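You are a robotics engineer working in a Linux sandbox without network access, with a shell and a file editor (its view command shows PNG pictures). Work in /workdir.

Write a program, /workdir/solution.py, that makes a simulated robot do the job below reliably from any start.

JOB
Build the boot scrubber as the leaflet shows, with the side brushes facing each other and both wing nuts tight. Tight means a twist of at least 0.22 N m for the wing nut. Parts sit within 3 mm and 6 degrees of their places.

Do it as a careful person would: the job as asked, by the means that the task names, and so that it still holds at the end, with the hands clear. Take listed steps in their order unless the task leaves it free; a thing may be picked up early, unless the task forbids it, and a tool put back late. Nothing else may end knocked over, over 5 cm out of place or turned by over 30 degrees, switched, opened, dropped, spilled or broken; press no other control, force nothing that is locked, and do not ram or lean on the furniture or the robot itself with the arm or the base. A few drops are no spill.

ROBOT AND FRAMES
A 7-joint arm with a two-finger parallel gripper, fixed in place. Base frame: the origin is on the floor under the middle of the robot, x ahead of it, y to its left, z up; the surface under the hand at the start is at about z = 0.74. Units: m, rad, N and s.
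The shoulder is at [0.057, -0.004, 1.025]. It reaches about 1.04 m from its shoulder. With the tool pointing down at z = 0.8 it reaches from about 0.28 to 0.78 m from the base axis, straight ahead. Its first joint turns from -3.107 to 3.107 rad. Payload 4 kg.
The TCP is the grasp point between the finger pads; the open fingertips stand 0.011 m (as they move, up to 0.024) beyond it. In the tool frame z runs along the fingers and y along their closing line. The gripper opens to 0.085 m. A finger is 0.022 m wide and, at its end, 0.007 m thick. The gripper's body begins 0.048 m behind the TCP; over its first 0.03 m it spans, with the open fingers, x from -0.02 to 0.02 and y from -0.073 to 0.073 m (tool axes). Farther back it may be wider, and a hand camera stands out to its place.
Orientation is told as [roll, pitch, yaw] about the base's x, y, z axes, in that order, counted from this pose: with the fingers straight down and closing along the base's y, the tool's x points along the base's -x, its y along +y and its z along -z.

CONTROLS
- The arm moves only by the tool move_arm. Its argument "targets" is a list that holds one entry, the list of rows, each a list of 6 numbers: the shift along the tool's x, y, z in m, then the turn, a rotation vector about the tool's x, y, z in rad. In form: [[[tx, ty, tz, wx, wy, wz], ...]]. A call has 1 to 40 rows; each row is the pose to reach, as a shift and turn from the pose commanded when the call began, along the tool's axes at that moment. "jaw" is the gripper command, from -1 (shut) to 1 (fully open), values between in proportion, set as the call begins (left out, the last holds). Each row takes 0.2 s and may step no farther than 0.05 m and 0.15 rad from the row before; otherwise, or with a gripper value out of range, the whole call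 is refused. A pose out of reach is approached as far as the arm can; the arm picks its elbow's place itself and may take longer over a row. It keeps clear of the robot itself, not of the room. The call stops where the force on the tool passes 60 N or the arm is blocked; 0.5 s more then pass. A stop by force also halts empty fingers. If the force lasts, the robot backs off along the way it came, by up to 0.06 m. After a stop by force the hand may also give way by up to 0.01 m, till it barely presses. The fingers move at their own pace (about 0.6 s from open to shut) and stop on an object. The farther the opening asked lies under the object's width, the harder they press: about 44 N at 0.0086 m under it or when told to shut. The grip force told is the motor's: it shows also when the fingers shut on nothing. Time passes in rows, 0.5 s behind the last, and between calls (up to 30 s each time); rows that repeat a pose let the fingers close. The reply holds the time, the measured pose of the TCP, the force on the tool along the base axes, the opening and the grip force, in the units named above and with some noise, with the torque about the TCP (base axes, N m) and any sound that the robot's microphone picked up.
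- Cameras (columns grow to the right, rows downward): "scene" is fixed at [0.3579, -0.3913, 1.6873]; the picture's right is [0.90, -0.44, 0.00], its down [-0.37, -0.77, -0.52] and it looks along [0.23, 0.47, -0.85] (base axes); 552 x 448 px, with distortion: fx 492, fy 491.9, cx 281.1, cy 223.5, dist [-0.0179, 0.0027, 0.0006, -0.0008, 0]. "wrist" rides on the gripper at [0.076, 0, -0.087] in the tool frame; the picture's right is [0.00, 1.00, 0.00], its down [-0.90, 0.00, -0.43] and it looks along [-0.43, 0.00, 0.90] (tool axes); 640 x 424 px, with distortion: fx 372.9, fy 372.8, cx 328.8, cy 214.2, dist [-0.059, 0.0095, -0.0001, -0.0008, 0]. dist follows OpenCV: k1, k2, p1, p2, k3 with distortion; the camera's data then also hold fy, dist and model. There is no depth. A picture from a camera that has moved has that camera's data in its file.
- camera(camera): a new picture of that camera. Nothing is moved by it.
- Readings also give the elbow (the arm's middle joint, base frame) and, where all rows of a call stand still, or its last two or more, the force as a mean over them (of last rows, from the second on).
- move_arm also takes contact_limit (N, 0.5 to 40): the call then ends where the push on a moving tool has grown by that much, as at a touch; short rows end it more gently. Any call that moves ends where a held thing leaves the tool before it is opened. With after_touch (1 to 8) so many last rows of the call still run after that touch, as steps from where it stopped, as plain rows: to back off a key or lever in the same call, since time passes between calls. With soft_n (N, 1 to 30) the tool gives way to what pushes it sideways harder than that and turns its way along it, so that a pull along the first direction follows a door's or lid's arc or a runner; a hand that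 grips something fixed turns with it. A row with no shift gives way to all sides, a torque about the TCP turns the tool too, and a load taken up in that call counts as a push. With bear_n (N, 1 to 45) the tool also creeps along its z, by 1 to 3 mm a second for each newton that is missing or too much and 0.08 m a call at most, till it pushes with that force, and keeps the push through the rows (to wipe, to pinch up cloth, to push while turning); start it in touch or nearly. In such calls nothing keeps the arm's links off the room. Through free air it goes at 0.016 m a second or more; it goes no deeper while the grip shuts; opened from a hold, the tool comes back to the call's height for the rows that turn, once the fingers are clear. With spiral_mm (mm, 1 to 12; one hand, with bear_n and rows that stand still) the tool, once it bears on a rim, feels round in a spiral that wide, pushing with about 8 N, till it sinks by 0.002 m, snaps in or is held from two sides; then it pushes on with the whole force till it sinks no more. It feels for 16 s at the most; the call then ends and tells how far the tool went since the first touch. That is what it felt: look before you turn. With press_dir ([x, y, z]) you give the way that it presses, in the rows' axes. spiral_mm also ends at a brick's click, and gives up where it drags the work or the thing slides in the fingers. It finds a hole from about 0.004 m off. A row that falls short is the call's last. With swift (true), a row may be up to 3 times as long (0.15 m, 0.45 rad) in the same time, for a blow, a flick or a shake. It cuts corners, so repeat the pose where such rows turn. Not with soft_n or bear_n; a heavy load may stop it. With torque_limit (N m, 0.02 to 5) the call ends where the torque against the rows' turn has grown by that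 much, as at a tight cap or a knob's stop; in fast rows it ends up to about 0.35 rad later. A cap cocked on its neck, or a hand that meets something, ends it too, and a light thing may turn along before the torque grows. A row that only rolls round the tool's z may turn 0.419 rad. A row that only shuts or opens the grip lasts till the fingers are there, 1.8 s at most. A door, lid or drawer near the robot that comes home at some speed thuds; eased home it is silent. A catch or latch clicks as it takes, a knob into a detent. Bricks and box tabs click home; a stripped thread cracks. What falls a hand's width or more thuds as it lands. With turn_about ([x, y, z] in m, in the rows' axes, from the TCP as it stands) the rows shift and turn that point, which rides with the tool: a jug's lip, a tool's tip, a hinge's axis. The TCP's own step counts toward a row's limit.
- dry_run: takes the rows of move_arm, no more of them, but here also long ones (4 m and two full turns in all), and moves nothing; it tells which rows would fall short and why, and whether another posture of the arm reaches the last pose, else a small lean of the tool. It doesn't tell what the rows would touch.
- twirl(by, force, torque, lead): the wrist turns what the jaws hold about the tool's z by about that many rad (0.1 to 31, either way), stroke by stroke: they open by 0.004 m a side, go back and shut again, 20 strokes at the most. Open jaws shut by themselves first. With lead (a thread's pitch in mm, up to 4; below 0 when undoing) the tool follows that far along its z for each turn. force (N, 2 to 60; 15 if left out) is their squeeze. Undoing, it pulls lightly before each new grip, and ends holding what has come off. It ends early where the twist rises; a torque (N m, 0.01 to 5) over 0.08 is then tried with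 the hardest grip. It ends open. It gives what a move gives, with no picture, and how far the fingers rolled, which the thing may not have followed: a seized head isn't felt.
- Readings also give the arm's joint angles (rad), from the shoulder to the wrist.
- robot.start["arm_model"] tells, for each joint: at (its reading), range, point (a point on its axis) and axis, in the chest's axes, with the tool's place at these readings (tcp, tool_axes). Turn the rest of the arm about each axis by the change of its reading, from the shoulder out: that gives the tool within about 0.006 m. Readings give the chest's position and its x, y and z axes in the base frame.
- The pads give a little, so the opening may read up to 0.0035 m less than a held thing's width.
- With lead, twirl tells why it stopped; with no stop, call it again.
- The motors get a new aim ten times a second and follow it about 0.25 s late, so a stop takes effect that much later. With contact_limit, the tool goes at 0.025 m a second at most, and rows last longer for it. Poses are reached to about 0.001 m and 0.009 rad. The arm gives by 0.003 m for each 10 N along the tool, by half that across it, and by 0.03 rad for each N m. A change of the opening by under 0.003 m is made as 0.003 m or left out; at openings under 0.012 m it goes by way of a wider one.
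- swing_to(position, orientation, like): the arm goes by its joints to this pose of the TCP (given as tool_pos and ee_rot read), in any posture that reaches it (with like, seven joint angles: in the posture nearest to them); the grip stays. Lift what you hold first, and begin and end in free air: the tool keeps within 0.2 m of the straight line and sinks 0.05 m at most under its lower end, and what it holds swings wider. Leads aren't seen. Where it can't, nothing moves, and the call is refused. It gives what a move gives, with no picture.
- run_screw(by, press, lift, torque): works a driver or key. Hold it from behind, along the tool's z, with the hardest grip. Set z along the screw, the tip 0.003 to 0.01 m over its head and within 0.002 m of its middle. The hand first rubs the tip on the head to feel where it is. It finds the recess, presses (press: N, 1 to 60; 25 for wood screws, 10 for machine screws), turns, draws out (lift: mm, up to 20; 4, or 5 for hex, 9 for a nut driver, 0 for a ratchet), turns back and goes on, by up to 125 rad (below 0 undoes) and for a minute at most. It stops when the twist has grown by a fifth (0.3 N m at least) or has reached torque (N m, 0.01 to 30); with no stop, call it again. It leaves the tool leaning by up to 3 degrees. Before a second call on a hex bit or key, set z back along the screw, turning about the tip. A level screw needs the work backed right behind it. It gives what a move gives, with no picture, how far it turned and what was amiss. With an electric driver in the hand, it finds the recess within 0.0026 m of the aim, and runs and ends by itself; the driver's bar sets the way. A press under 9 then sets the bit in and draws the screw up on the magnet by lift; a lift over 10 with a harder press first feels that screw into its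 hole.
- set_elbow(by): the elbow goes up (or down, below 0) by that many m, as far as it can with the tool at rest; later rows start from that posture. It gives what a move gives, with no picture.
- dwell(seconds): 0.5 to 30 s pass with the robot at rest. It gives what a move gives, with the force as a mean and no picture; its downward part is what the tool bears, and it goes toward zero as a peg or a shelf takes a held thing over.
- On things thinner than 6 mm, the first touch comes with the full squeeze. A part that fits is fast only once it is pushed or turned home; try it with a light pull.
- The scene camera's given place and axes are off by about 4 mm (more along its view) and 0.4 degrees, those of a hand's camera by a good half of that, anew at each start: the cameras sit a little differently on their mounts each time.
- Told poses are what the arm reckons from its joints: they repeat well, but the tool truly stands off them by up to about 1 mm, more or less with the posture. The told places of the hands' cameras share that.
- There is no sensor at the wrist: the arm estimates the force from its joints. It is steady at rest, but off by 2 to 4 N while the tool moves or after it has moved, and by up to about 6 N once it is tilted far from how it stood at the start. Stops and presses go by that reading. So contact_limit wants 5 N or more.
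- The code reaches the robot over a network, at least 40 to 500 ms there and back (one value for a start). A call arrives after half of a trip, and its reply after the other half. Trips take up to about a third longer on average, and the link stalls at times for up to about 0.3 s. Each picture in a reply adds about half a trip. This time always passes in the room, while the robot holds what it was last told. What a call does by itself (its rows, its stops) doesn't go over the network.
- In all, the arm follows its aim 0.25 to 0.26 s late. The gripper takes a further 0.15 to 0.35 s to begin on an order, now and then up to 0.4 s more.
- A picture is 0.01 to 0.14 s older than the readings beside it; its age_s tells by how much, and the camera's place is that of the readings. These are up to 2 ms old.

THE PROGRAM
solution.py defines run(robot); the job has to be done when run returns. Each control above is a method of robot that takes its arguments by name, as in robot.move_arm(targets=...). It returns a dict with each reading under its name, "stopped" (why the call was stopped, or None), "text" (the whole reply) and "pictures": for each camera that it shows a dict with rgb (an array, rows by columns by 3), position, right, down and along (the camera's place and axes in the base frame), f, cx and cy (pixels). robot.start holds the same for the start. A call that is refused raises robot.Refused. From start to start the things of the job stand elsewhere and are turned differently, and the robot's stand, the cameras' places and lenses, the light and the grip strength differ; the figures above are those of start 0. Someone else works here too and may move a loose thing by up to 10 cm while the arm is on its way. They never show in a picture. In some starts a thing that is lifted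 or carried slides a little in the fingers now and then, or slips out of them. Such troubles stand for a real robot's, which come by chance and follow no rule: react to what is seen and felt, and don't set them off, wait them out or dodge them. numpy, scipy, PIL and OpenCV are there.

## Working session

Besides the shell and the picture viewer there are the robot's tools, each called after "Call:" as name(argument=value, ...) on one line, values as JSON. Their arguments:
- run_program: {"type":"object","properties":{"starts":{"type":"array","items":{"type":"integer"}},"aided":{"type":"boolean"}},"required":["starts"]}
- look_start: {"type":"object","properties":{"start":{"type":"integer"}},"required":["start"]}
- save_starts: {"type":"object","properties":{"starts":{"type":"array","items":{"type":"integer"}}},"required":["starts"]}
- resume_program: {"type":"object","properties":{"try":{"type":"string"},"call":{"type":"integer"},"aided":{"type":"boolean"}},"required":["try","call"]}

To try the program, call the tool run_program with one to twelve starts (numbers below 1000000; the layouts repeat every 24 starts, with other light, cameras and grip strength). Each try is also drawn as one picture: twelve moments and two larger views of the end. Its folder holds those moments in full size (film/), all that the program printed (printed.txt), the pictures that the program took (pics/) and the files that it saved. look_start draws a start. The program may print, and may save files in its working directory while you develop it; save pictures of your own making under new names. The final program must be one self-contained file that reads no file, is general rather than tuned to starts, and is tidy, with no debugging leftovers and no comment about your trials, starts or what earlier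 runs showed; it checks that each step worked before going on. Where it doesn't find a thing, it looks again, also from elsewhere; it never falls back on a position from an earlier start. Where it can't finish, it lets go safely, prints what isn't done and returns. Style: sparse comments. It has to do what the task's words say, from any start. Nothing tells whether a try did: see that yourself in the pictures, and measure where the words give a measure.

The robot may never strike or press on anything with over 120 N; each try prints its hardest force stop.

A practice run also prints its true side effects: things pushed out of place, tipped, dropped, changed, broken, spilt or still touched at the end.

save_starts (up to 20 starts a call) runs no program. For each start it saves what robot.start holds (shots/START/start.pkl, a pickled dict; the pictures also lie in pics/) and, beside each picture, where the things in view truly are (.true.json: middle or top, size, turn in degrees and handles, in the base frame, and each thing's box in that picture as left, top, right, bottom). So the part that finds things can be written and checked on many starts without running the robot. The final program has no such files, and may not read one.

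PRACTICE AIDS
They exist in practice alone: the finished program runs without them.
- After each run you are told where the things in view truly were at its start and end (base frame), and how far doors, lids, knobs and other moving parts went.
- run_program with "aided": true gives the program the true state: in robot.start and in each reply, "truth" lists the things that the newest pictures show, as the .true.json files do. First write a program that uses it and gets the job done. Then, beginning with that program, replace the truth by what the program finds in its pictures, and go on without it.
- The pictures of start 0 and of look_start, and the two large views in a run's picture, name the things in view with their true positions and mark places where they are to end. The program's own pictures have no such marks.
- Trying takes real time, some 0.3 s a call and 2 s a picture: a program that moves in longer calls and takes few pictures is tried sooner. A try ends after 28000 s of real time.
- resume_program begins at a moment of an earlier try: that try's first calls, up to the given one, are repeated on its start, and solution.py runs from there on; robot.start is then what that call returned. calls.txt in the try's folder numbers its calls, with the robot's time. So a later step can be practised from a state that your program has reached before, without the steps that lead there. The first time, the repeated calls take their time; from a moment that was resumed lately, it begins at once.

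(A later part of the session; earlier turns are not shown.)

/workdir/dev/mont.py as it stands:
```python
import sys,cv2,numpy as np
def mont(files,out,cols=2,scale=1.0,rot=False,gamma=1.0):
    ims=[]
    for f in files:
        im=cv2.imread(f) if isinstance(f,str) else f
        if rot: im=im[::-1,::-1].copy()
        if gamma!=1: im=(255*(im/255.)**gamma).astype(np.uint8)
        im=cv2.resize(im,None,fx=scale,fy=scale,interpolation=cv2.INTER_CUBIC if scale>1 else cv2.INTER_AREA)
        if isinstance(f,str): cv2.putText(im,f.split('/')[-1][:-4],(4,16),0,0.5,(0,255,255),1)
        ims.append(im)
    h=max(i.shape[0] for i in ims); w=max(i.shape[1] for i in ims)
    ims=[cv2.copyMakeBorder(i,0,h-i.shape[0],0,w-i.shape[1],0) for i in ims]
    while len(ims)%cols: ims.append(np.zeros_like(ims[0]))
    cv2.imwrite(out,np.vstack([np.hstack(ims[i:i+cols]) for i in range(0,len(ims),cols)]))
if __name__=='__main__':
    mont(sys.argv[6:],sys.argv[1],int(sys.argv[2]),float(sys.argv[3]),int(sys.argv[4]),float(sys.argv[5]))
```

```bash
cd /workdir; cat > dev/lib0.py <<'E'
import numpy as np, cv2, pickle
from scipy.spatial.transform import Rotation as Rot
R0=np.diag([-1.,1,-1])
CAM=np.array([0.076,0,-0.087])
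LOOK=np.array([-0.43,0,0.903])
def rot_of(e): return Rot.from_euler('xyz',e).as_matrix()@R0
def down(yaw,pitch=0,roll=0): return Rot.from_euler('xyz',[roll,pitch,yaw]).as_matrix()@R0
def wrap(a): return (a+np.pi)%(2*np.pi)-np.pi
def yaw_of(R): return np.arctan2(-R[0,1],R[1,1])
class Arm:
    def __init__(s,robot):
        s.r=robot; s.last=robot.start; s.sync(); s.n=0
    def sync(s):
        s.p=np.array(s.last['tool_pos']); s.R=rot_of(s.last['ee_rot']); s.q=np.array(s.last['joint angles'])
    def show(s,tag=''):
        l=s.last
        print(tag,'t',l['clock'],'p',l['tool_pos'],'r',l['ee_rot'],'F',l['wrist_force'],'M',l['moment'],'w',l['grip_width'],l['grip_force'],'q7',l['joint angles'][6],l['stopped'] or '')
        known=('clock','tool_pos','ee_rot','wrist_force','moment','grip_','joint','elbow','chest')
        for t in l['text'].split('\n'):
            if not t.startswith(known): print('     >',t)
    def rows(s,rows,**kw):
        s.last=s.r.move_arm(targets=[[[float(x) for x in r] for r in rows]],**kw); s.sync(); return s.last
    def go(s,p,R=None,step=0.04,turn=0.14,hold=0,**kw):
        R=s.R if R is None else R
        p=np.array(p,float)
        y0,y1=yaw_of(s.R),yaw_of(R)
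        a0=np.arctan2(s.p[1],s.p[0]-.06); a1=np.arctan2(p[1],p[0]-.06)
        dy=wrap(y1-y0)
        if abs(dy)>0.3: dy=((y1-a1)%(2*np.pi)+a1)-((y0-a0+(0.5 if s.q[6]>0 else -0.5))%(2*np.pi)+a0-(0.5 if s.q[6]>0 else -0.5))
        A=Rot.from_euler('z',-y0).as_matrix()@s.R; B=Rot.from_euler('z',-y1).as_matrix()@R
        w=Rot.from_matrix(A.T@B).as_rotvec()
        n=max(1,int(np.ceil(max(np.linalg.norm(p-s.p)/step,(np.linalg.norm(w)+abs(dy))/turn))))
        p0=s.p; poses=[(p0+(p-p0)*t,Rot.from_euler('z',y0+dy*t).as_matrix()@A@Rot.from_rotvec(w*t).as_matrix()) for t in np.r_[np.arange(1,n+1)/n,np.ones(hold)]]
        pc,Rc=s.p,s.R
        k=int(np.ceil(len(poses)/(20 if abs(dy)>2.8 else 40))); 
        for part in np.array_split(np.arange(len(poses)),k):
            s.rows([np.r_[Rc.T@(poses[i][0]-pc),Rot.from_matrix(Rc.T@poses[i][1]).as_rotvec()] for i in part],**kw)
            pc,Rc=poses[part[-1]]
            if s.last['stopped']: break
        return s.last
    def exact(s,p,R=None,**kw):
        R=s.R if R is None else R
        s.go(p,R,**kw)
        for i in range(3):
            e=np.linalg.norm(s.p-p); a=np.linalg.norm(Rot.from_matrix(s.R.T@R).as_rotvec())
            if e<3e-4 and a<3e-3: break
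            s.go(p,R)
    def jaw(s,w,n=1):
        return s.rows([[0]*6]*n,jaw=float(np.clip(w/0.0425-1,-1,1)))
    def shot(s,cam='wrist',name=None):
        r=s.r.camera(camera=cam)
        s.n+=1
        r['pose']=(s.p,s.R); r['last']=s.last
        pickle.dump(r,open(f'shot_{name or s.n}.pkl','wb'))
        return r
    def view(s,t,dist,yaw,pitch=0,name=None):
        R=down(yaw,pitch)
        s.go(np.array(t)-R@(CAM+LOOK*dist),R,hold=1); return s.shot(name=name)
def proj_ray(c,u,v):
    K=np.array([[c['f'],0,c['cx']],[0,c['fy'],c['cy']],[0,0,1]])
    x,y=cv2.undistortPoints(np.array([[[u,v]]],float),K,np.array(c['dist'],float))[0,0]
    return x*np.array(c['right'])+y*np.array(c['down'])+np.array(c['along'])
def on_plane(c,u,v,z):
    d=proj_ray(c,u,v); p=np.array(c['position']); return p+d*(z-p[2])/d[2]
E
cp dev/lib0.py solution.py; cat >> solution.py <<'E'

def run(robot):
    a=Arm(robot)
    T=robot.start['truth']
    a.go([0.45,0.0,1.05],down(np.pi)); a.show()
    for i in range(3):
        a.last=robot.dwell(seconds=0.5); a.sync(); a.show('dw')
    for d in ([0.1,0,0],[0,0.1,0],[0,0,-0.1],[0.001,0,0],[0.0005,0,0],[0,-0.0005,0],[0,0,0]):
        t=a.p+d; a.go(t); print('err',np.round((a.p-t)*1e3,2)); a.last=robot.dwell(seconds=0.5); a.sync();print('   err',np.round((a.p-t)*1e3,2))
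    B=np.array(T[0]['centre']); B[2]=0.76; by=np.radians(T[0]['yaw'])
    for k,(yaw,pitch) in enumerate([(by-0.6,0),(by,0),(by+np.pi/2,0),(by+np.pi/2,0.44),(by+np.pi,0),(by+np.pi+0.7,0),(by+np.pi/2,-0.5)]):
        a.view(B,0.27,yaw,pitch,name=f'base{k}'); a.show()
    u=np.array([np.cos(by),np.sin(by),0])
    a.go([B[0],B[1],1.0],down(by+np.pi/2))
    for k,(yaw,pitch) in enumerate([(by+np.pi/2,-0.6),(by+np.pi/2,0),(by,-0.4),(by+np.pi,-0.4)]):
        a.view(B-u*0.09+[0,0,0.07],0.17,yaw,pitch,name=f'stud{k}'); a.show()
    a.go([B[0],B[1],1.0],down(by+np.pi/2))
    for i in (4,5,6,8):
        c=np.array(T[i]['centre'])
        a.go([c[0]-.05,c[1],0.95],down(1.3))
        for k,(yaw,pitch) in enumerate([(0.9,-0.6),(1.5,0),(3.0,0.4),(4.7,0),(5.3,-0.6)]):
            a.view(c,0.15 if i in (5,8) else 0.18,yaw,pitch,name=f'p{i}_{k}'); a.show()
        a.go([c[0]-.05,c[1],0.95],down(4.7))
    for w in (0.06,0.04,0.02,0.0):
        a.jaw(w); a.show(); a.shot(name=f'jaw{int(w*1000)}')
E
python3 - <<'E'
import pickle
r=pickle.load(open('/workdir/runs/004_start0/shot_3.pkl','rb')); print(r['text'], r['taken']); print({k:v for k,v in r['pictures']['wrist'].items() if k!='rgb'})
E
```

```text
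taken 
{'position': array([0.6326, 0.0855, 1.0171]), 'right': array([ 9.880e-02,  9.951e-01, -5.000e-04]), 'down': array([ 0.4965, -0.0488,  0.8667]), 'along': array([ 0.8624, -0.0859, -0.4989]), 'f': 372.9, 'cx': 328.8, 'cy': 214.2, 'fy': 372.8, 'dist': array([-0.059 ,  0.0095, -0.0001, -0.0008,  0.    ]), 'model': 'radial', 'age_s': 0.039}
```

Call:
run_program(starts=[0], aided=true)

```text
start 0: the program ran to its end; ended at 164 s after 103 calls; force stops 0; side effects: none; picture: runs/005_start0/film.png
truly, at the start (base frame, m): scrubber base middle [0.569, 0.192, 0.795], turned 96.0 degrees; sole brush middle [0.642, 0.52, 0.759], turned 89.0 degrees; riser sleeve middle [0.604, 0.379, 0.76], turned 13.0 degrees; side brush middle [0.755, 0.423, 0.762], turned -19.0 degrees; sole brush middle [0.656, -0.026, 0.759], turned 1.0 degrees; riser sleeve middle [0.56, -0.042, 0.76], turned 61.0 degrees; side brush middle [0.684, -0.241, 0.762], turned 66.0 degrees; wing nut middle [0.778, 0.319, 0.751], turned -34.0 degrees; wing nut middle [0.736, 0.054, 0.751], turned -115.0 degrees
truly, at the end (base frame, m): scrubber base middle [0.569, 0.192, 0.795], turned 96.0 degrees; sole brush middle [0.642, 0.52, 0.759], turned 89.0 degrees; riser sleeve middle [0.604, 0.379, 0.76], turned 13.0 degrees; sole brush middle [0.656, -0.026, 0.759], turned 1.0 degrees; riser sleeve middle [0.56, -0.042, 0.76], turned 61.0 degrees; side brush middle [0.684, -0.241, 0.762], turned 66.0 degrees; wing nut middle [0.778, 0.319, 0.751], turned -34.0 degrees; wing nut middle [0.736, 0.054, 0.751], turned -115.0 degrees; leaflet middle [0.935, 0.061, 0.873], turned -83.0 degrees
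 -0.0554, 0.8067] r [0.003, -0.604, 0.899] F [1.0, -0.1, -2.8] M [0.21, 0.15, -0.14] w 0.0852 0.2 q7 -1.309 
 t 96.9 p [0.5612, -0.031, 0.8085] r [0.002, 0.002, 1.501] F [-0.6, -0.5, 0.0] M [0.03, -0.1, 0.04] w 0.0852 0.0 q7 -1.625 
 t 100.6 p [0.5307, -0.0379, 0.8006] r [-0.002, 0.398, 3.0] F [1.2, 1.1, -0.3] M [-0.18, 0.13, -0.27] w 0.0852 0.1 q7 -0.953 
 t 104.5 p [0.5603, -0.0533, 0.8079] r [0.002, -0.002, -1.585] F [1.0, 2.0, -1.3] M [-0.33, 0.0, 0.15] w 0.0852 0.1 q7 0.937 
 t 107.2 p [0.5497, -0.0267, 0.8071] r [0.0, -0.602, -0.983] F [1.6, -1.0, -1.0] M [-0.12, 0.12, -0.13] w 0.0852 0.0 q7 0.651 
 t 118.4 p [0.6557, -0.276, 0.8228] r [-0.002, -0.597, 0.897] F [1.5, -1.1, 0.0] M [0.12, 0.37, 0.0] w 0.0852 0.1 q7 -1.463 
 t 121.1 p [0.6845, -0.2422, 0.8378] r [0.005, -0.002, 1.501] F [1.0, 1.6, 0.9] M [-0.32, 0.08, 0.07] w 0.0852 0.1 q7 -1.354 
 t 124.8 p [0.6559, -0.2375, 0.8325] r [0.005, 0.401, 3.002] F [1.1, 0.8, 0.2] M [-0.12, 0.16, -0.08] w 0.0852 0.1 q7 -0.215 
 t 128.9 p [0.6838, -0.2395, 0.8376] r [0.005, 0.0, -1.58] F [1.6, 2.4, -1.0] M [-0.38, 0.33, 0.01] w 0.0852 0.0 q7 1.581 
 t 131.7 p [0.6599, -0.2041, 0.8234] r [-0.002, -0.598, -0.986] F [2.8, 1.4, -0.9] M [-0.31, 0.11, -0.3] w 0.0852 0.0 q7 1.206 
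 t 142.8 p [0.725, 0.0407, 0.7982] r [-0.007, -0.601, 0.907] F [1.0, -1.6, -2.6] M [0.38, 0.32, 0.16] w 0.0852 0.0 q7 -1.916 
 t 145.5 p [0.7369, 0.0647, 0.799] r [0.003, -0.003, 1.503] F [1.1, 1.2, 0.1] M [-0.21, 0.17, 0.05] w 0.0852 0.2 q7 -1.831 
 t 149.2 p [0.7073, 0.0589, 0.7923] r [0.0, 0.4, 2.999] F [0.2, 0.7, -1.3] M [-0.05, -0.07, -0.01] w 0.0852 0.1 q7 -0.956 
 t 153.3 p [0.7351, 0.0426, 0.7983] r [-0.001, 0.0, -1.585] F [0.1, 0.2, -0.4] M [-0.11, 0.09, 0.06] w 0.0852 0.0 q7 1.161 
 t 156.0 p [0.726, 0.0688, 0.7978] r [0.004, -0.6, -0.984] F [1.5, 0.2, 0.4] M [-0.09, -0.05, -0.07] w 0.0852 0.2 q7 1.1 
 t 159.7 p [0.6862, 0.0535, 0.9497] r [0.002, 0.0, -1.586] F [2.8, 2.9, -0.4] M [-0.47, 0.44, 0.04] w 0.0601 0.1 q7 1.121 
     > mean force: [2.83, 2.81, -0.41]
 t 161.0 p [0.6862, 0.0535, 0.9498] r [0.002, 0.0, -1.586] F [2.8, 2.8, -0.5] M [-0.46, 0.46, 0.04] w 0.04 0.1 q7 1.121 
     > mean force: [2.82, 2.8, -0.39]
 t 162.3 p [0.6862, 0.0535, 0.9497] r [0.002, 0.0, -1.586] F [2.7, 2.8, -0.5] M [-0.46, 0.43, 0.05] w 0.02 0.0 q7 1.121 
     > mean force: [2.83, 2.79, -0.41]
 t 163.6 p [0.6861, 0.0535, 0.9497] r [0.002, 0.0, -1.586] F [2.9, 2.8, -0.4] M [-0.45, 0.46, 0.05] w 0.0 32.8 q7 1.121 
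     > mean force: [2.82, 2.81, -0.41]
```

```bash
cd /workdir; head -32 runs/005_start0/printed.txt | cut -c1-170; cat > dev/shots.py <<'E'
import pickle,numpy as np,cv2
def load(run,name): 
    r=pickle.load(open(f'/workdir/runs/{run}/shot_{name}.pkl','rb')); c=dict(list(r['pictures'].values())[0]); c['pose']=r.get('pose'); c['truth']=r.get('truth'); return c
def project(c,P):
    P=np.asarray(P,float); q=(P-c['position'])@np.array([c['right'],c['down'],c['along']]).T
    x,y=q[...,0]/q[...,2],q[...,1]/q[...,2]; k1,k2,p1,p2,k3=c['dist']; r=x*x+y*y; g=1+r*(k1+r*(k2+r*k3))
    return np.stack([c['f']*(x*g+2*p1*x*y+p2*(r+2*x*x))+c['cx'],c['fy']*(y*g+p1*(r+2*y*y)+2*p2*x*y)+c['cy']],-1)
def crop(c,P,half,scale,gamma=0.7):
    u,v=np.round(project(c,P)).astype(int); im=cv2.copyMakeBorder(c['rgb'][:,:,::-1],200,200,200,200,0)[v+200-half:v+200+half,u+200-half:u+200+half]
    return cv2.resize((255*(im/255.)**gamma).astype(np.uint8),None,fx=scale,fy=scale,interpolation=cv2.INTER_CUBIC)
E
python3 - <<'E'
import sys; sys.path.insert(0,'/workdir/dev')
from shots import *; from mont import mont
R='005_start0'
ims=[crop(load(R,f'p8_{k}'),[0.736,0.054,0.751],66,3) for k in (0,1,2,4)]+[crop(load(R,f'p5_{k}'),[0.56,-0.042,0.76],66,3) for k in (0,1,2,4)]
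B=np.array([0.569,0.192,0.84])-0.09*np.array([np.cos(1.6755),np.sin(1.6755),0])
ims+=[crop(load(R,f'stud{k}'),B,66,3) for k in range(4)]
mont(ims,'/workdir/v/a.png',4)
mont([load(R,n)['rgb'][:,:,::-1] for n in ('stud0','stud2','p4_0','p4_4','p6_0','p6_1','p6_4','jaw20','jaw0')],'/workdir/v/b.png',3,0.85,gamma=0.7)
E
```

```text
 t 5.8 p [0.4499, 0.0002, 1.0498] r [-0.001, -0.002, -3.136] F [0.5, 1.8, 0.0] M [-0.37, -0.09, 0.07] w 0.0852 0.1 q7 -0.105 
dw t 6.8 p [0.4501, -0.0001, 1.0503] r [-0.003, -0.002, -3.14] F [0.4, 1.9, -0.4] M [-0.26, 0.05, 0.18] w 0.0852 0.1 q7 -0.105 
     > mean force: [0.42, 1.91, -0.28]
dw t 7.9 p [0.4501, -0.0001, 1.0503] r [-0.003, -0.002, -3.14] F [0.6, 1.9, -0.3] M [-0.26, 0.07, 0.18] w 0.0852 0.0 q7 -0.105 
     > mean force: [0.4, 1.92, -0.3]
dw t 9.0 p [0.4501, -0.0001, 1.0503] r [-0.003, -0.002, -3.14] F [0.4, 1.9, -0.2] M [-0.26, 0.03, 0.2] w 0.0852 0.0 q7 -0.105 
     > mean force: [0.4, 1.92, -0.29]
err [ 0.7  0.5 -0.3]
   err [ 0.3  0.1 -0.2]
err [-0.5  0.  -0.6]
   err [-0.5  0.2 -0.2]
err [ 0.6 -0.1 -0. ]
   err [ 0.5 -0.2 -0. ]
err [-0.1 -0.5  0.2]
   err [-0.2 -0.5  0.1]
err [-0.1  1.1  0.1]
   err [-0.1  1.   0. ]
err [ 0.7 -1.2  0.1]
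   err [ 0.6 -1.   0. ]
err [ 0.  -0.1  0. ]
   err [ 0.  -0.1  0. ]
 t 27.0 p [0.5496, 0.1571, 0.9166] r [-0.003, 0.002, 1.072] F [1.2, 0.8, -0.7] M [-0.07, 0.09, 0.15] w 0.0852 0.2 q7 -2.33 
 t 28.9 p [0.5736, 0.1522, 0.917] r [-0.003, -0.005, 1.684] F [-0.4, 1.0, -1.2] M [-0.22, -0.09, 0.05] w 0.0852 0.0 q7 -1.78 
 t 32.2 p [0.6093, 0.1959, 0.9161] r [0.005, -0.004, -3.044] F [-0.7, -0.9, -0.6] M [-0.01, -0.03, 0.13] w 0.0852 0.0 q7 -0.457 
 t 34.0 p [0.5378, 0.1888, 0.9192] r [0.0, 0.442, -3.03] F [2.2, 0.1, -3.1] M [0.19, 0.05, -0.1] w 0.0852 0.1 q7 -0.904 
 t 37.9 p [0.5653, 0.2317, 0.9169] r [0.002, 0.004, -1.473] F [1.5, 0.2, -1.8] M [-0.17, 0.23, 0.06] w 0.0852 0.0 q7 0.778 
 t 40.0 p [0.5399, 0.2196, 0.9167] r [-0.003, 0.0, -0.765] F [1.7, 2.8, -2.7] M [-0.4, 0.3, 0.15] w 0.0852 0.1 q7 1.384 
 t 43.7 p [0.6391, 0.2087, 0.8894] r [-0.002, -0.356, -2.393] F [1.4, 1.4, -1.5] M [-0.31, 0.13, 0.18] w 0.0852 0.0 q7 0.337 
     > out of reach, approached as far as the arm can: row 15 (row 15: joint 6 at its end (1 is at the shoulder); short by 0.005 m and 0.07 rad)
 t 48.5 p [0.6064, 0.1172, 0.902] r [0.004, -0.496, -3.035] F [1.6, 3.7, -0.1] M [-0.61, 0.2, 0.61] w 0.0852 0.0 q7 -0.15 
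     > out of reach, approached as far as the arm can: row 5 (row 5: joint 6 at its end (1 is at the shoulder); short by 0.02 m and 0.105 rad)
 t 50.5 p [0.576, 0.1021, 0.8973] r [0.0, 0.0, -3.04] F [1.1, 2.4, -0.1] M [-0.33, 0.1, 0.14] w 0.0852 0.1 q7 -0.372 
```

View /workdir/v/a.png

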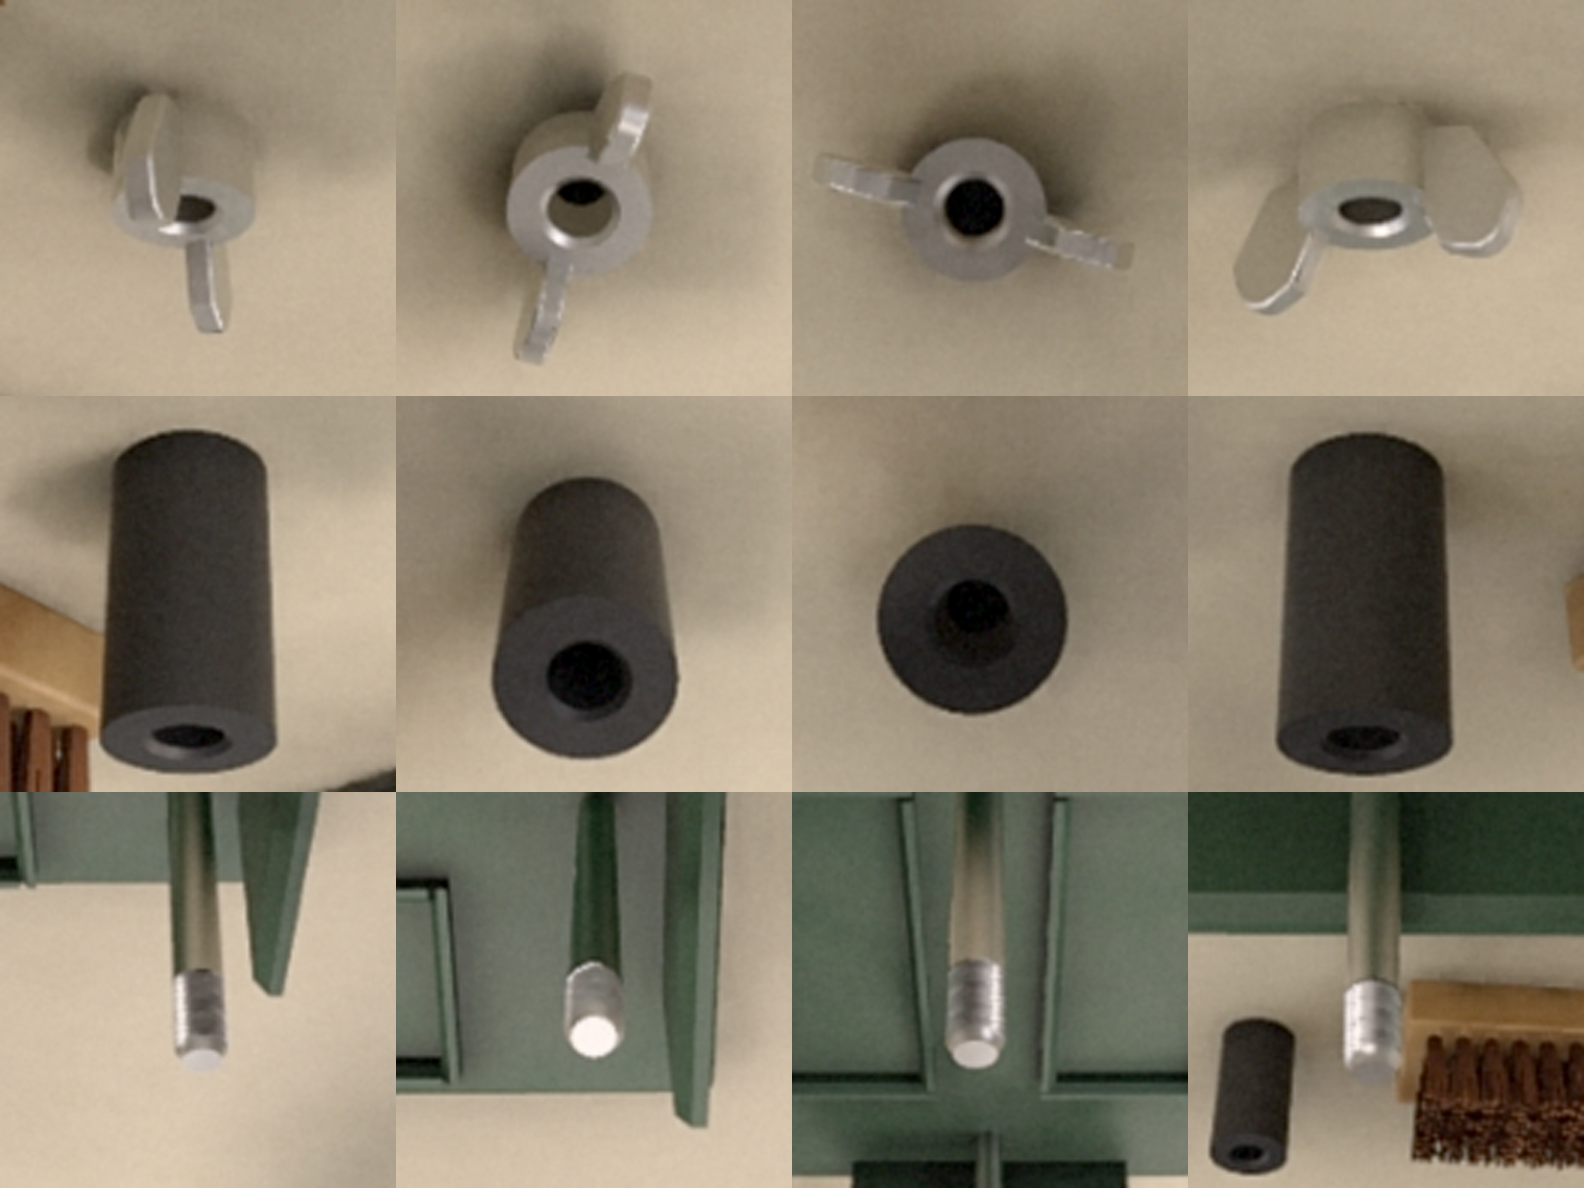

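View /workdir/v/b.png

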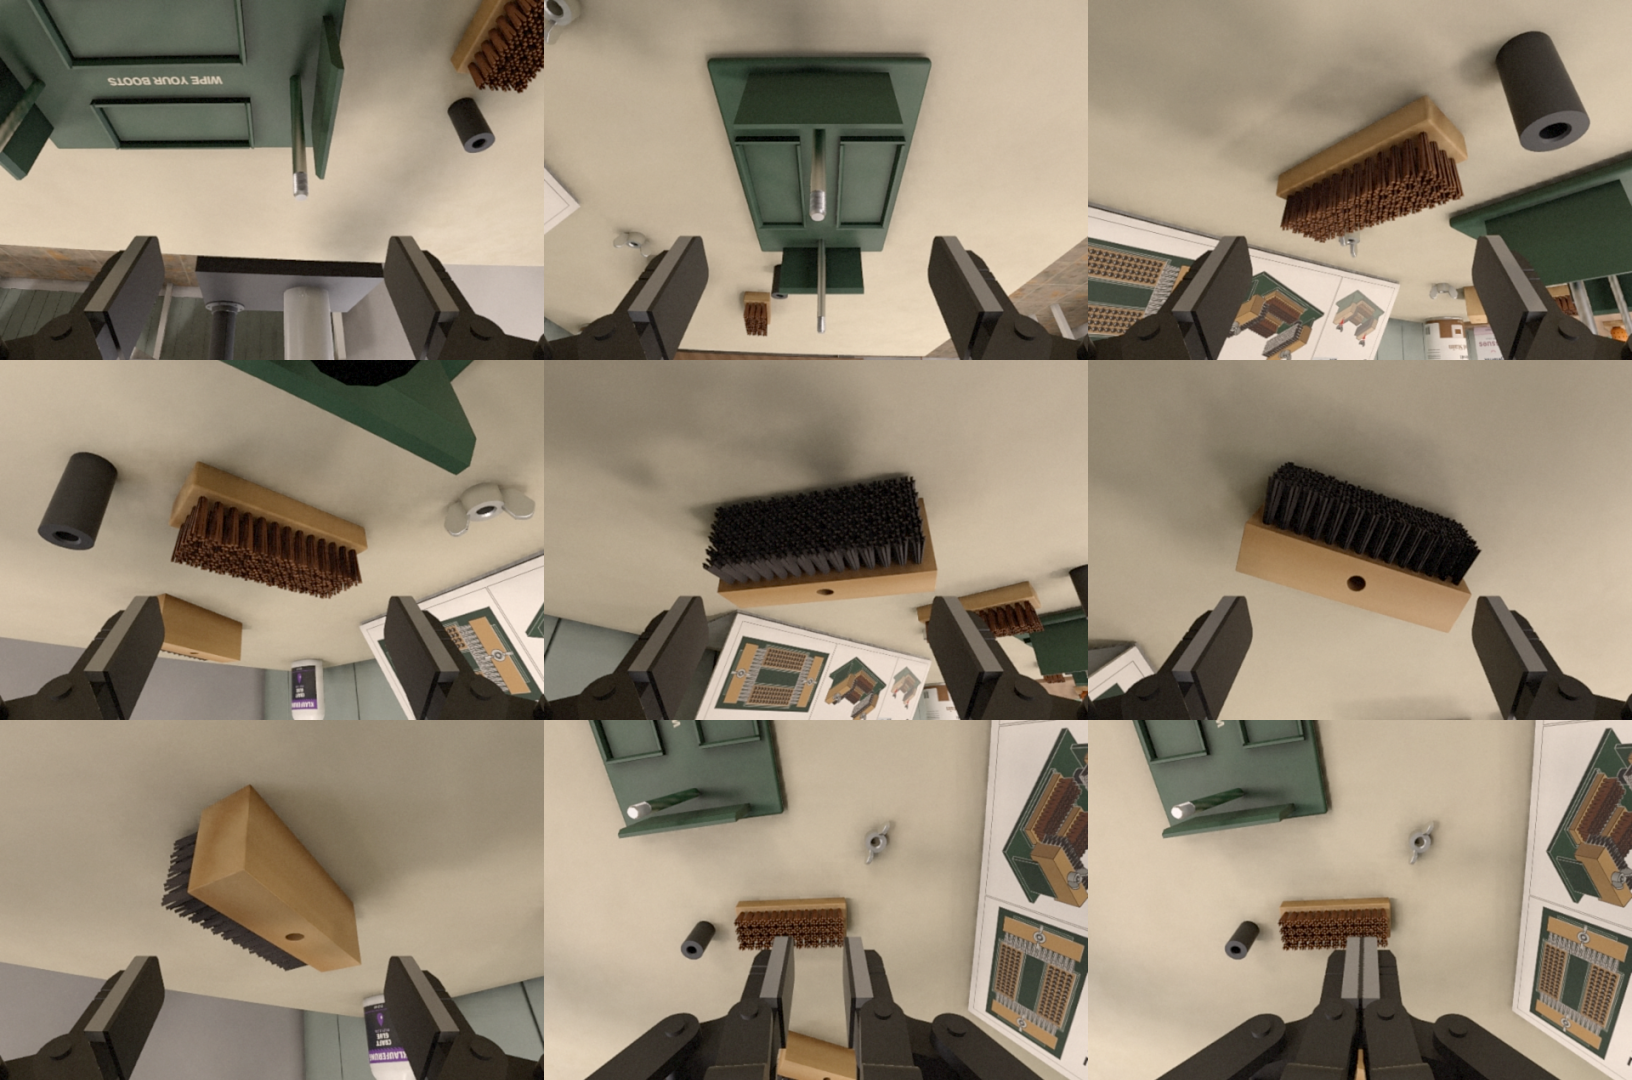

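```bash
cd /workdir; cat > dev/fit0.py <<'E'
import sys; sys.path.insert(0,'/workdir/dev')
import numpy as np, cv2, itertools
from shots import *
from scipy.spatial.transform import Rotation as Rot
from scipy.ndimage import map_coordinates
def Rz(a): return Rot.from_euler('z',a).as_matrix()
def edges(solids,eye,n=10):
    P,T=[],[]
    for s in solids:
        if s[0]=='box':
            lo,hi=np.array(s[1]),np.array(s[2])
            for ax in range(3):
                for a,b in itertools.product((0,1),(0,1)):
                    for t in (np.arange(n)+.5)/n:
                        p=lo.copy(); p[ax]+=t*(hi[ax]-lo[ax]); i,j=(ax+1)%3,(ax+2)%3
                        p[i]=(lo,hi)[a][i]; p[j]=(lo,hi)[b][j]; P.append(p); T.append(np.eye(3)[ax])
        else:
            _,x,y,r,z0,z1=s
            for z in ((z0,z1) if s[0]=='rod' else (z1,)):
                for a in np.arange(2*n)*np.pi/n: P.append([x+r*np.cos(a),y+r*np.sin(a),z]); T.append([-np.sin(a),np.cos(a),0])
            if s[0]=='rod':
                d=eye[:2]-[x,y]; b=np.arctan2(d[1],d[0]); h=np.arccos(min(1,r/np.linalg.norm(d)))
                for a in (b-h,b+h):
                    for t in (np.arange(n)+.5)/n: P.append([x+r*np.cos(a),y+r*np.sin(a),z0+t*(z1-z0)]); T.append([0,0,1])
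    return np.array(P),np.array(T,float)
def hidden(solids,eye,P,e=2e-4):
    D=P-eye; D[np.abs(D)<1e-9]=1e-9; out=np.zeros(len(P),bool)
    for s in solids:
        if s[0]=='box':
            a=(np.array(s[1])+e-eye)/D; b=(np.array(s[2])-e-eye)/D
            t0=np.minimum(a,b).max(1); t1=np.maximum(a,b).min(1)
        elif s[0]=='rod':
            _,x,y,r,z0,z1=s; o=eye[:2]-[x,y]; A=(D[:,:2]**2).sum(1); B=D[:,:2]@o; q=B*B-A*(o@o-(r-e)**2)
            w=np.sqrt(np.maximum(q,0)); a=(z0+e-eye[2])/D[:,2]; b=(z1-e-eye[2])/D[:,2]
            t0=np.maximum((-B-w)/A,np.minimum(a,b)); t1=np.minimum((-B+w)/A,np.maximum(a,b))
        else: continue
        out|=(t0<t1)&(t0<1)
    return out
def camfix(c,d):
    c=dict(c); A=np.array([c['right'],c['down'],c['along']]); 
    c['position']=c['position']+d[:3]@A; A=Rot.from_rotvec(d[3:6]).as_matrix().T@A; c['right'],c['down'],c['along']=A; return c
def search(img,uv,nrm,reach):
    s=np.arange(-reach-1,reach+1.01,0.5); tan=nrm[:,::-1]*[1,-1]
    G=uv[:,None,None]+s[None,:,None,None]*nrm[:,None,None]+np.array([-1,0,1.])[None,None,:,None]*tan[:,None,None]
    pr=cv2.remap(img,G[...,0].reshape(len(uv),-1).astype('f'),G[...,1].reshape(len(uv),-1).astype('f'),cv2.INTER_CUBIC,borderMode=cv2.BORDER_REPLICATE).reshape(len(uv),len(s),3,3).mean(2)
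    g=np.linalg.norm(pr[:,2:]-pr[:,:-2],axis=2); s=s[1:-1]
    pk=(g[:,1:-1]>=g[:,:-2])&(g[:,1:-1]>=g[:,2:])
    k=np.argmax(pk*g[:,1:-1]*np.exp(-0.5*(s[1:-1]/(0.7*reach))**2),1)+1; i=np.arange(len(uv))
    a,b,c=g[i,k-1],g[i,k],g[i,k+1]
    return s[k]+0.25*(a-c)/np.minimum(a-2*b+c,-1e-6),b*pk[i,k-1]
def fingers(uv):
    u,v=uv.T; return (v>270)&((u<200)|(u>445))
def fit(groups,x,free,reaches,cam_idx=None):
    # groups: list of (cams, model(x)->(solids,R,t))
    x=x.copy()
    def proj(c,model,x,eye=None):
        c=camfix(c,x[:6]); S,R,t=model(x); eye=R.T@(c['position']-t); P,T=edges(S,eye)
        return project(c,P@R.T+t),project(c,(P+1e-4*T)@R.T+t),S,eye,P
    for reach in reaches:
        J,r,w=[],[],[]
        for cams,model in groups:
          for c in cams:
            uv,uv2,S,eye,P=proj(c,model,x); tg=uv2-uv; tg/=np.linalg.norm(tg,axis=1)[:,None]; n=tg[:,::-1]*[1,-1]
            ok=~hidden(S,eye,P)&(uv>4).all(1)&(uv<[636,420]).all(1)&~fingers(uv)
            d,g=search(cv2.GaussianBlur(c['rgb'].astype('f'),(0,0),0.6),uv[ok],n[ok],reach)
            Jc=[]
            for k in free:
                y=x.copy(); y[k]+=1e-5; Jc.append(((proj(c,model,y)[0]-uv)*n).sum(1)[ok]/1e-5)
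            J.append(np.array(Jc).T); r.append(d); w.append(np.clip((g-3)/15,0,1))
        J,r,w=np.vstack(J),np.concatenate(r),np.concatenate(w); dx=np.zeros(len(free))
        for it in range(8):
            e=r-J@dx; W=w/(1+(e/max(0.4,reach/6))**2)
            dx=np.linalg.solve(J.T@(J*W[:,None])+np.eye(len(free))*3e4,J.T@(W*r))
        x[free]+=dx
    print('med res',np.median(np.abs(e[w>.5])),len(e))
    return x
def draw(c,model,x,scale=2,gamma=0.6):
    c=camfix(c,x[:6]); S,R,t=model(x); eye=R.T@(c['position']-t); P,T=edges(S,eye,24); uv=project(c,P@R.T+t)[~hidden(S,eye,P)]
    im=cv2.resize((255*(c['rgb'][:,:,::-1]/255.)**gamma).astype(np.uint8),None,fx=scale,fy=scale,interpolation=cv2.INTER_CUBIC)
    for u,v in (uv+.5)*scale-.5: cv2.circle(im,(int(round(u)),int(round(v))),1,(0,0,255),-1)
    lo=np.maximum(uv.min(0)*scale-20,0).astype(int); hi=(uv.max(0)*scale+20).astype(int)
    return im[lo[1]:hi[1],lo[0]:hi[0]]
E
cat > dev/meas.py <<'E'
from fit0 import *
from mont import mont
R='005_start0'
names=dict(bx=.569,by=.192,ba=np.radians(96),L=.12,W=.0725,T=.008,rx=.06,ry0=.0135,ry1=.0625,rw=.004,rh=.014,wx0=.106,wx1=.112,wy=.045,wh=.07,sx=.09,sr=.004,sh=.111,st=.095,tr=.003,
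  ux=.656,uy=-.026,ua=np.radians(1),uL=.055,uW=.02,uH=.016,
  vx=.56,vy=-.042,vr=.011,vh=.04,vi=.005,
  dx=.684,dy=-.241,da=np.radians(66),dW=.014,dL=.06,dH=.045,dr=.0047,dh=0.,
  nx=.736,ny=.054,na=np.radians(-115),nr=.0095,nh=.011,ni=.004,z=.74)
names['dx']-=0.012*np.cos(names['da']); names['dy']-=0.012*np.sin(names['da'])
K=list(names); x=np.r_[np.zeros(6),list(names.values())]
class V:
    def __init__(s,x): s.__dict__.update(zip(K,x[6:]))
def base(x):
    v=V(x); S=[('box',(-v.L,-v.W,0),(v.L,v.W,v.T))]
    def b(x0,x1,y0,y1,z0,z1): S.append(('box',(min(x0,x1),min(y0,y1),z0),(max(x0,x1),max(y0,y1),z1)))
    for s in (1,-1):
        b(s*v.wx0,s*v.wx1,-v.wy,v.wy,v.T,v.wh)
        b(-v.rx,v.rx,s*v.ry0,s*(v.ry0+v.rw),v.T,v.rh); b(-v.rx,v.rx,s*v.ry1,s*(v.ry1-v.rw),v.T,v.rh)
        for t in (1,-1): b(t*v.rx,t*(v.rx-v.rw),s*v.ry0,s*v.ry1,v.T,v.rh)
        S.append(('rod',s*v.sx,0,v.sr,v.st,v.sh-.001)); S.append(('ring',s*v.sx,0,v.tr,0,v.sh))
    return S,Rz(v.ba),np.array([v.bx,v.by,v.z])
def sole(x):
    v=V(x); return [('box',(-v.uL,-v.uW,0),(v.uL,v.uW,v.uH)),('box',(-.052,-.018,.017),(.052,.018,.038))],Rz(v.ua),np.array([v.ux,v.uy,v.z])
def sleeve(x):
    v=V(x); return [('rod',0,0,v.vr,0,v.vh),('ring',0,0,v.vi,0,v.vh)],np.eye(3),np.array([v.vx,v.vy,v.z])
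def side(x):
    v=V(x); return [('box',(-v.dW,-v.dL,0),(v.dW,v.dL,v.dH)),('ring',v.dh,0,v.dr,0,v.dH),('box',(.014,-.056,.003),(.038,.056,.042))],Rz(v.da),np.array([v.dx,v.dy,v.z])
def nut(x):
    v=V(x); return [('rod',0,0,v.nr,0,v.nh),('ring',0,0,v.ni,0,v.nh)],Rz(v.na),np.array([v.nx,v.ny,v.z])
G=[([load(R,f'base{k}') for k in range(7)]+[load(R,f'stud{k}') for k in range(4)],base)]+[([load(R,f'p{i}_{k}') for k in range(5)],m) for i,m in ((4,sole),(5,sleeve),(6,side),(8,nut))]
ix=lambda *n:[6+K.index(k) for k in n]
if __name__=='__main__':
    x=fit(G[:1]+G[2:3],x,list(range(6))+ix('bx','by','ba','vx','vy'),[10,8,6,4])
    x=fit(G[:1],x,list(range(6))+ix(*K[:20]),[8,6,5,4,3,3,2,2])
    x=fit(G[1:],x,ix(*K[20:-1]),[8,6,5,4,3,3,2,2])
    x=fit(G,x,list(range(len(x))),[2,2])
    print('cam',np.round(x[:3]*1e3,2),np.round(np.degrees(x[3:6]),3)); print({k:round(float(v)*1e3,2) for k,v in zip(K,x[6:])}); np.save('/workdir/dev/x.npy',x)
    mont([draw(G[0][0][i],base,x) for i in (0,3,6,4)],'/workdir/v/a.png',2)
    mont([draw(g[0][i],g[1],x,s) for g,s in zip(G[1:],(1.5,3,1.5,4)) for i in (0,1,2,4)],'/workdir/v/b.png',4)
E
cd dev; time python3 meas.py
```

```text
med res 1.4226894900191742 10096
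med res 0.4104827911477807 8914
med res 0.46383734356758655 1998
med res 0.4105173201299901 10770
cam [ 2.15 -1.31  1.85] [-0.065  0.013 -0.019]
{'bx': 568.8, 'by': 192.07, 'ba': 1680.26, 'L': 119.75, 'W': 71.67, 'T': 11.94, 'rx': 59.4, 'ry0': 15.5, 'ry1': 64.8, 'rw': 0.14, 'rh': 16.7, 'wx0': 106.81, 'wx1': 112.83, 'wy': 44.93, 'wh': 66.03, 'sx': 92.04, 'sr': 3.97, 'sh': 111.26, 'st': 97.47, 'tr': 3.03, 'ux': 655.82, 'uy': -26.03, 'ua': 38.22, 'uL': 55.34, 'uW': 19.45, 'uH': 16.72, 'vx': 559.06, 'vy': -41.73, 'vr': 10.93, 'vh': 40.0, 'vi': 4.56, 'dx': 678.72, 'dy': -250.9, 'da': 1155.08, 'dW': 8.84, 'dL': 59.0, 'dH': 45.55, 'dr': 5.1, 'dh': -0.84, 'nx': 735.86, 'ny': 53.93, 'na': -2007.13, 'nr': 9.48, 'nh': 11.53, 'ni': 4.19, 'z': 740.05}
real	0m29.007s
user	0m30.062s
sys	0m0.872s
```

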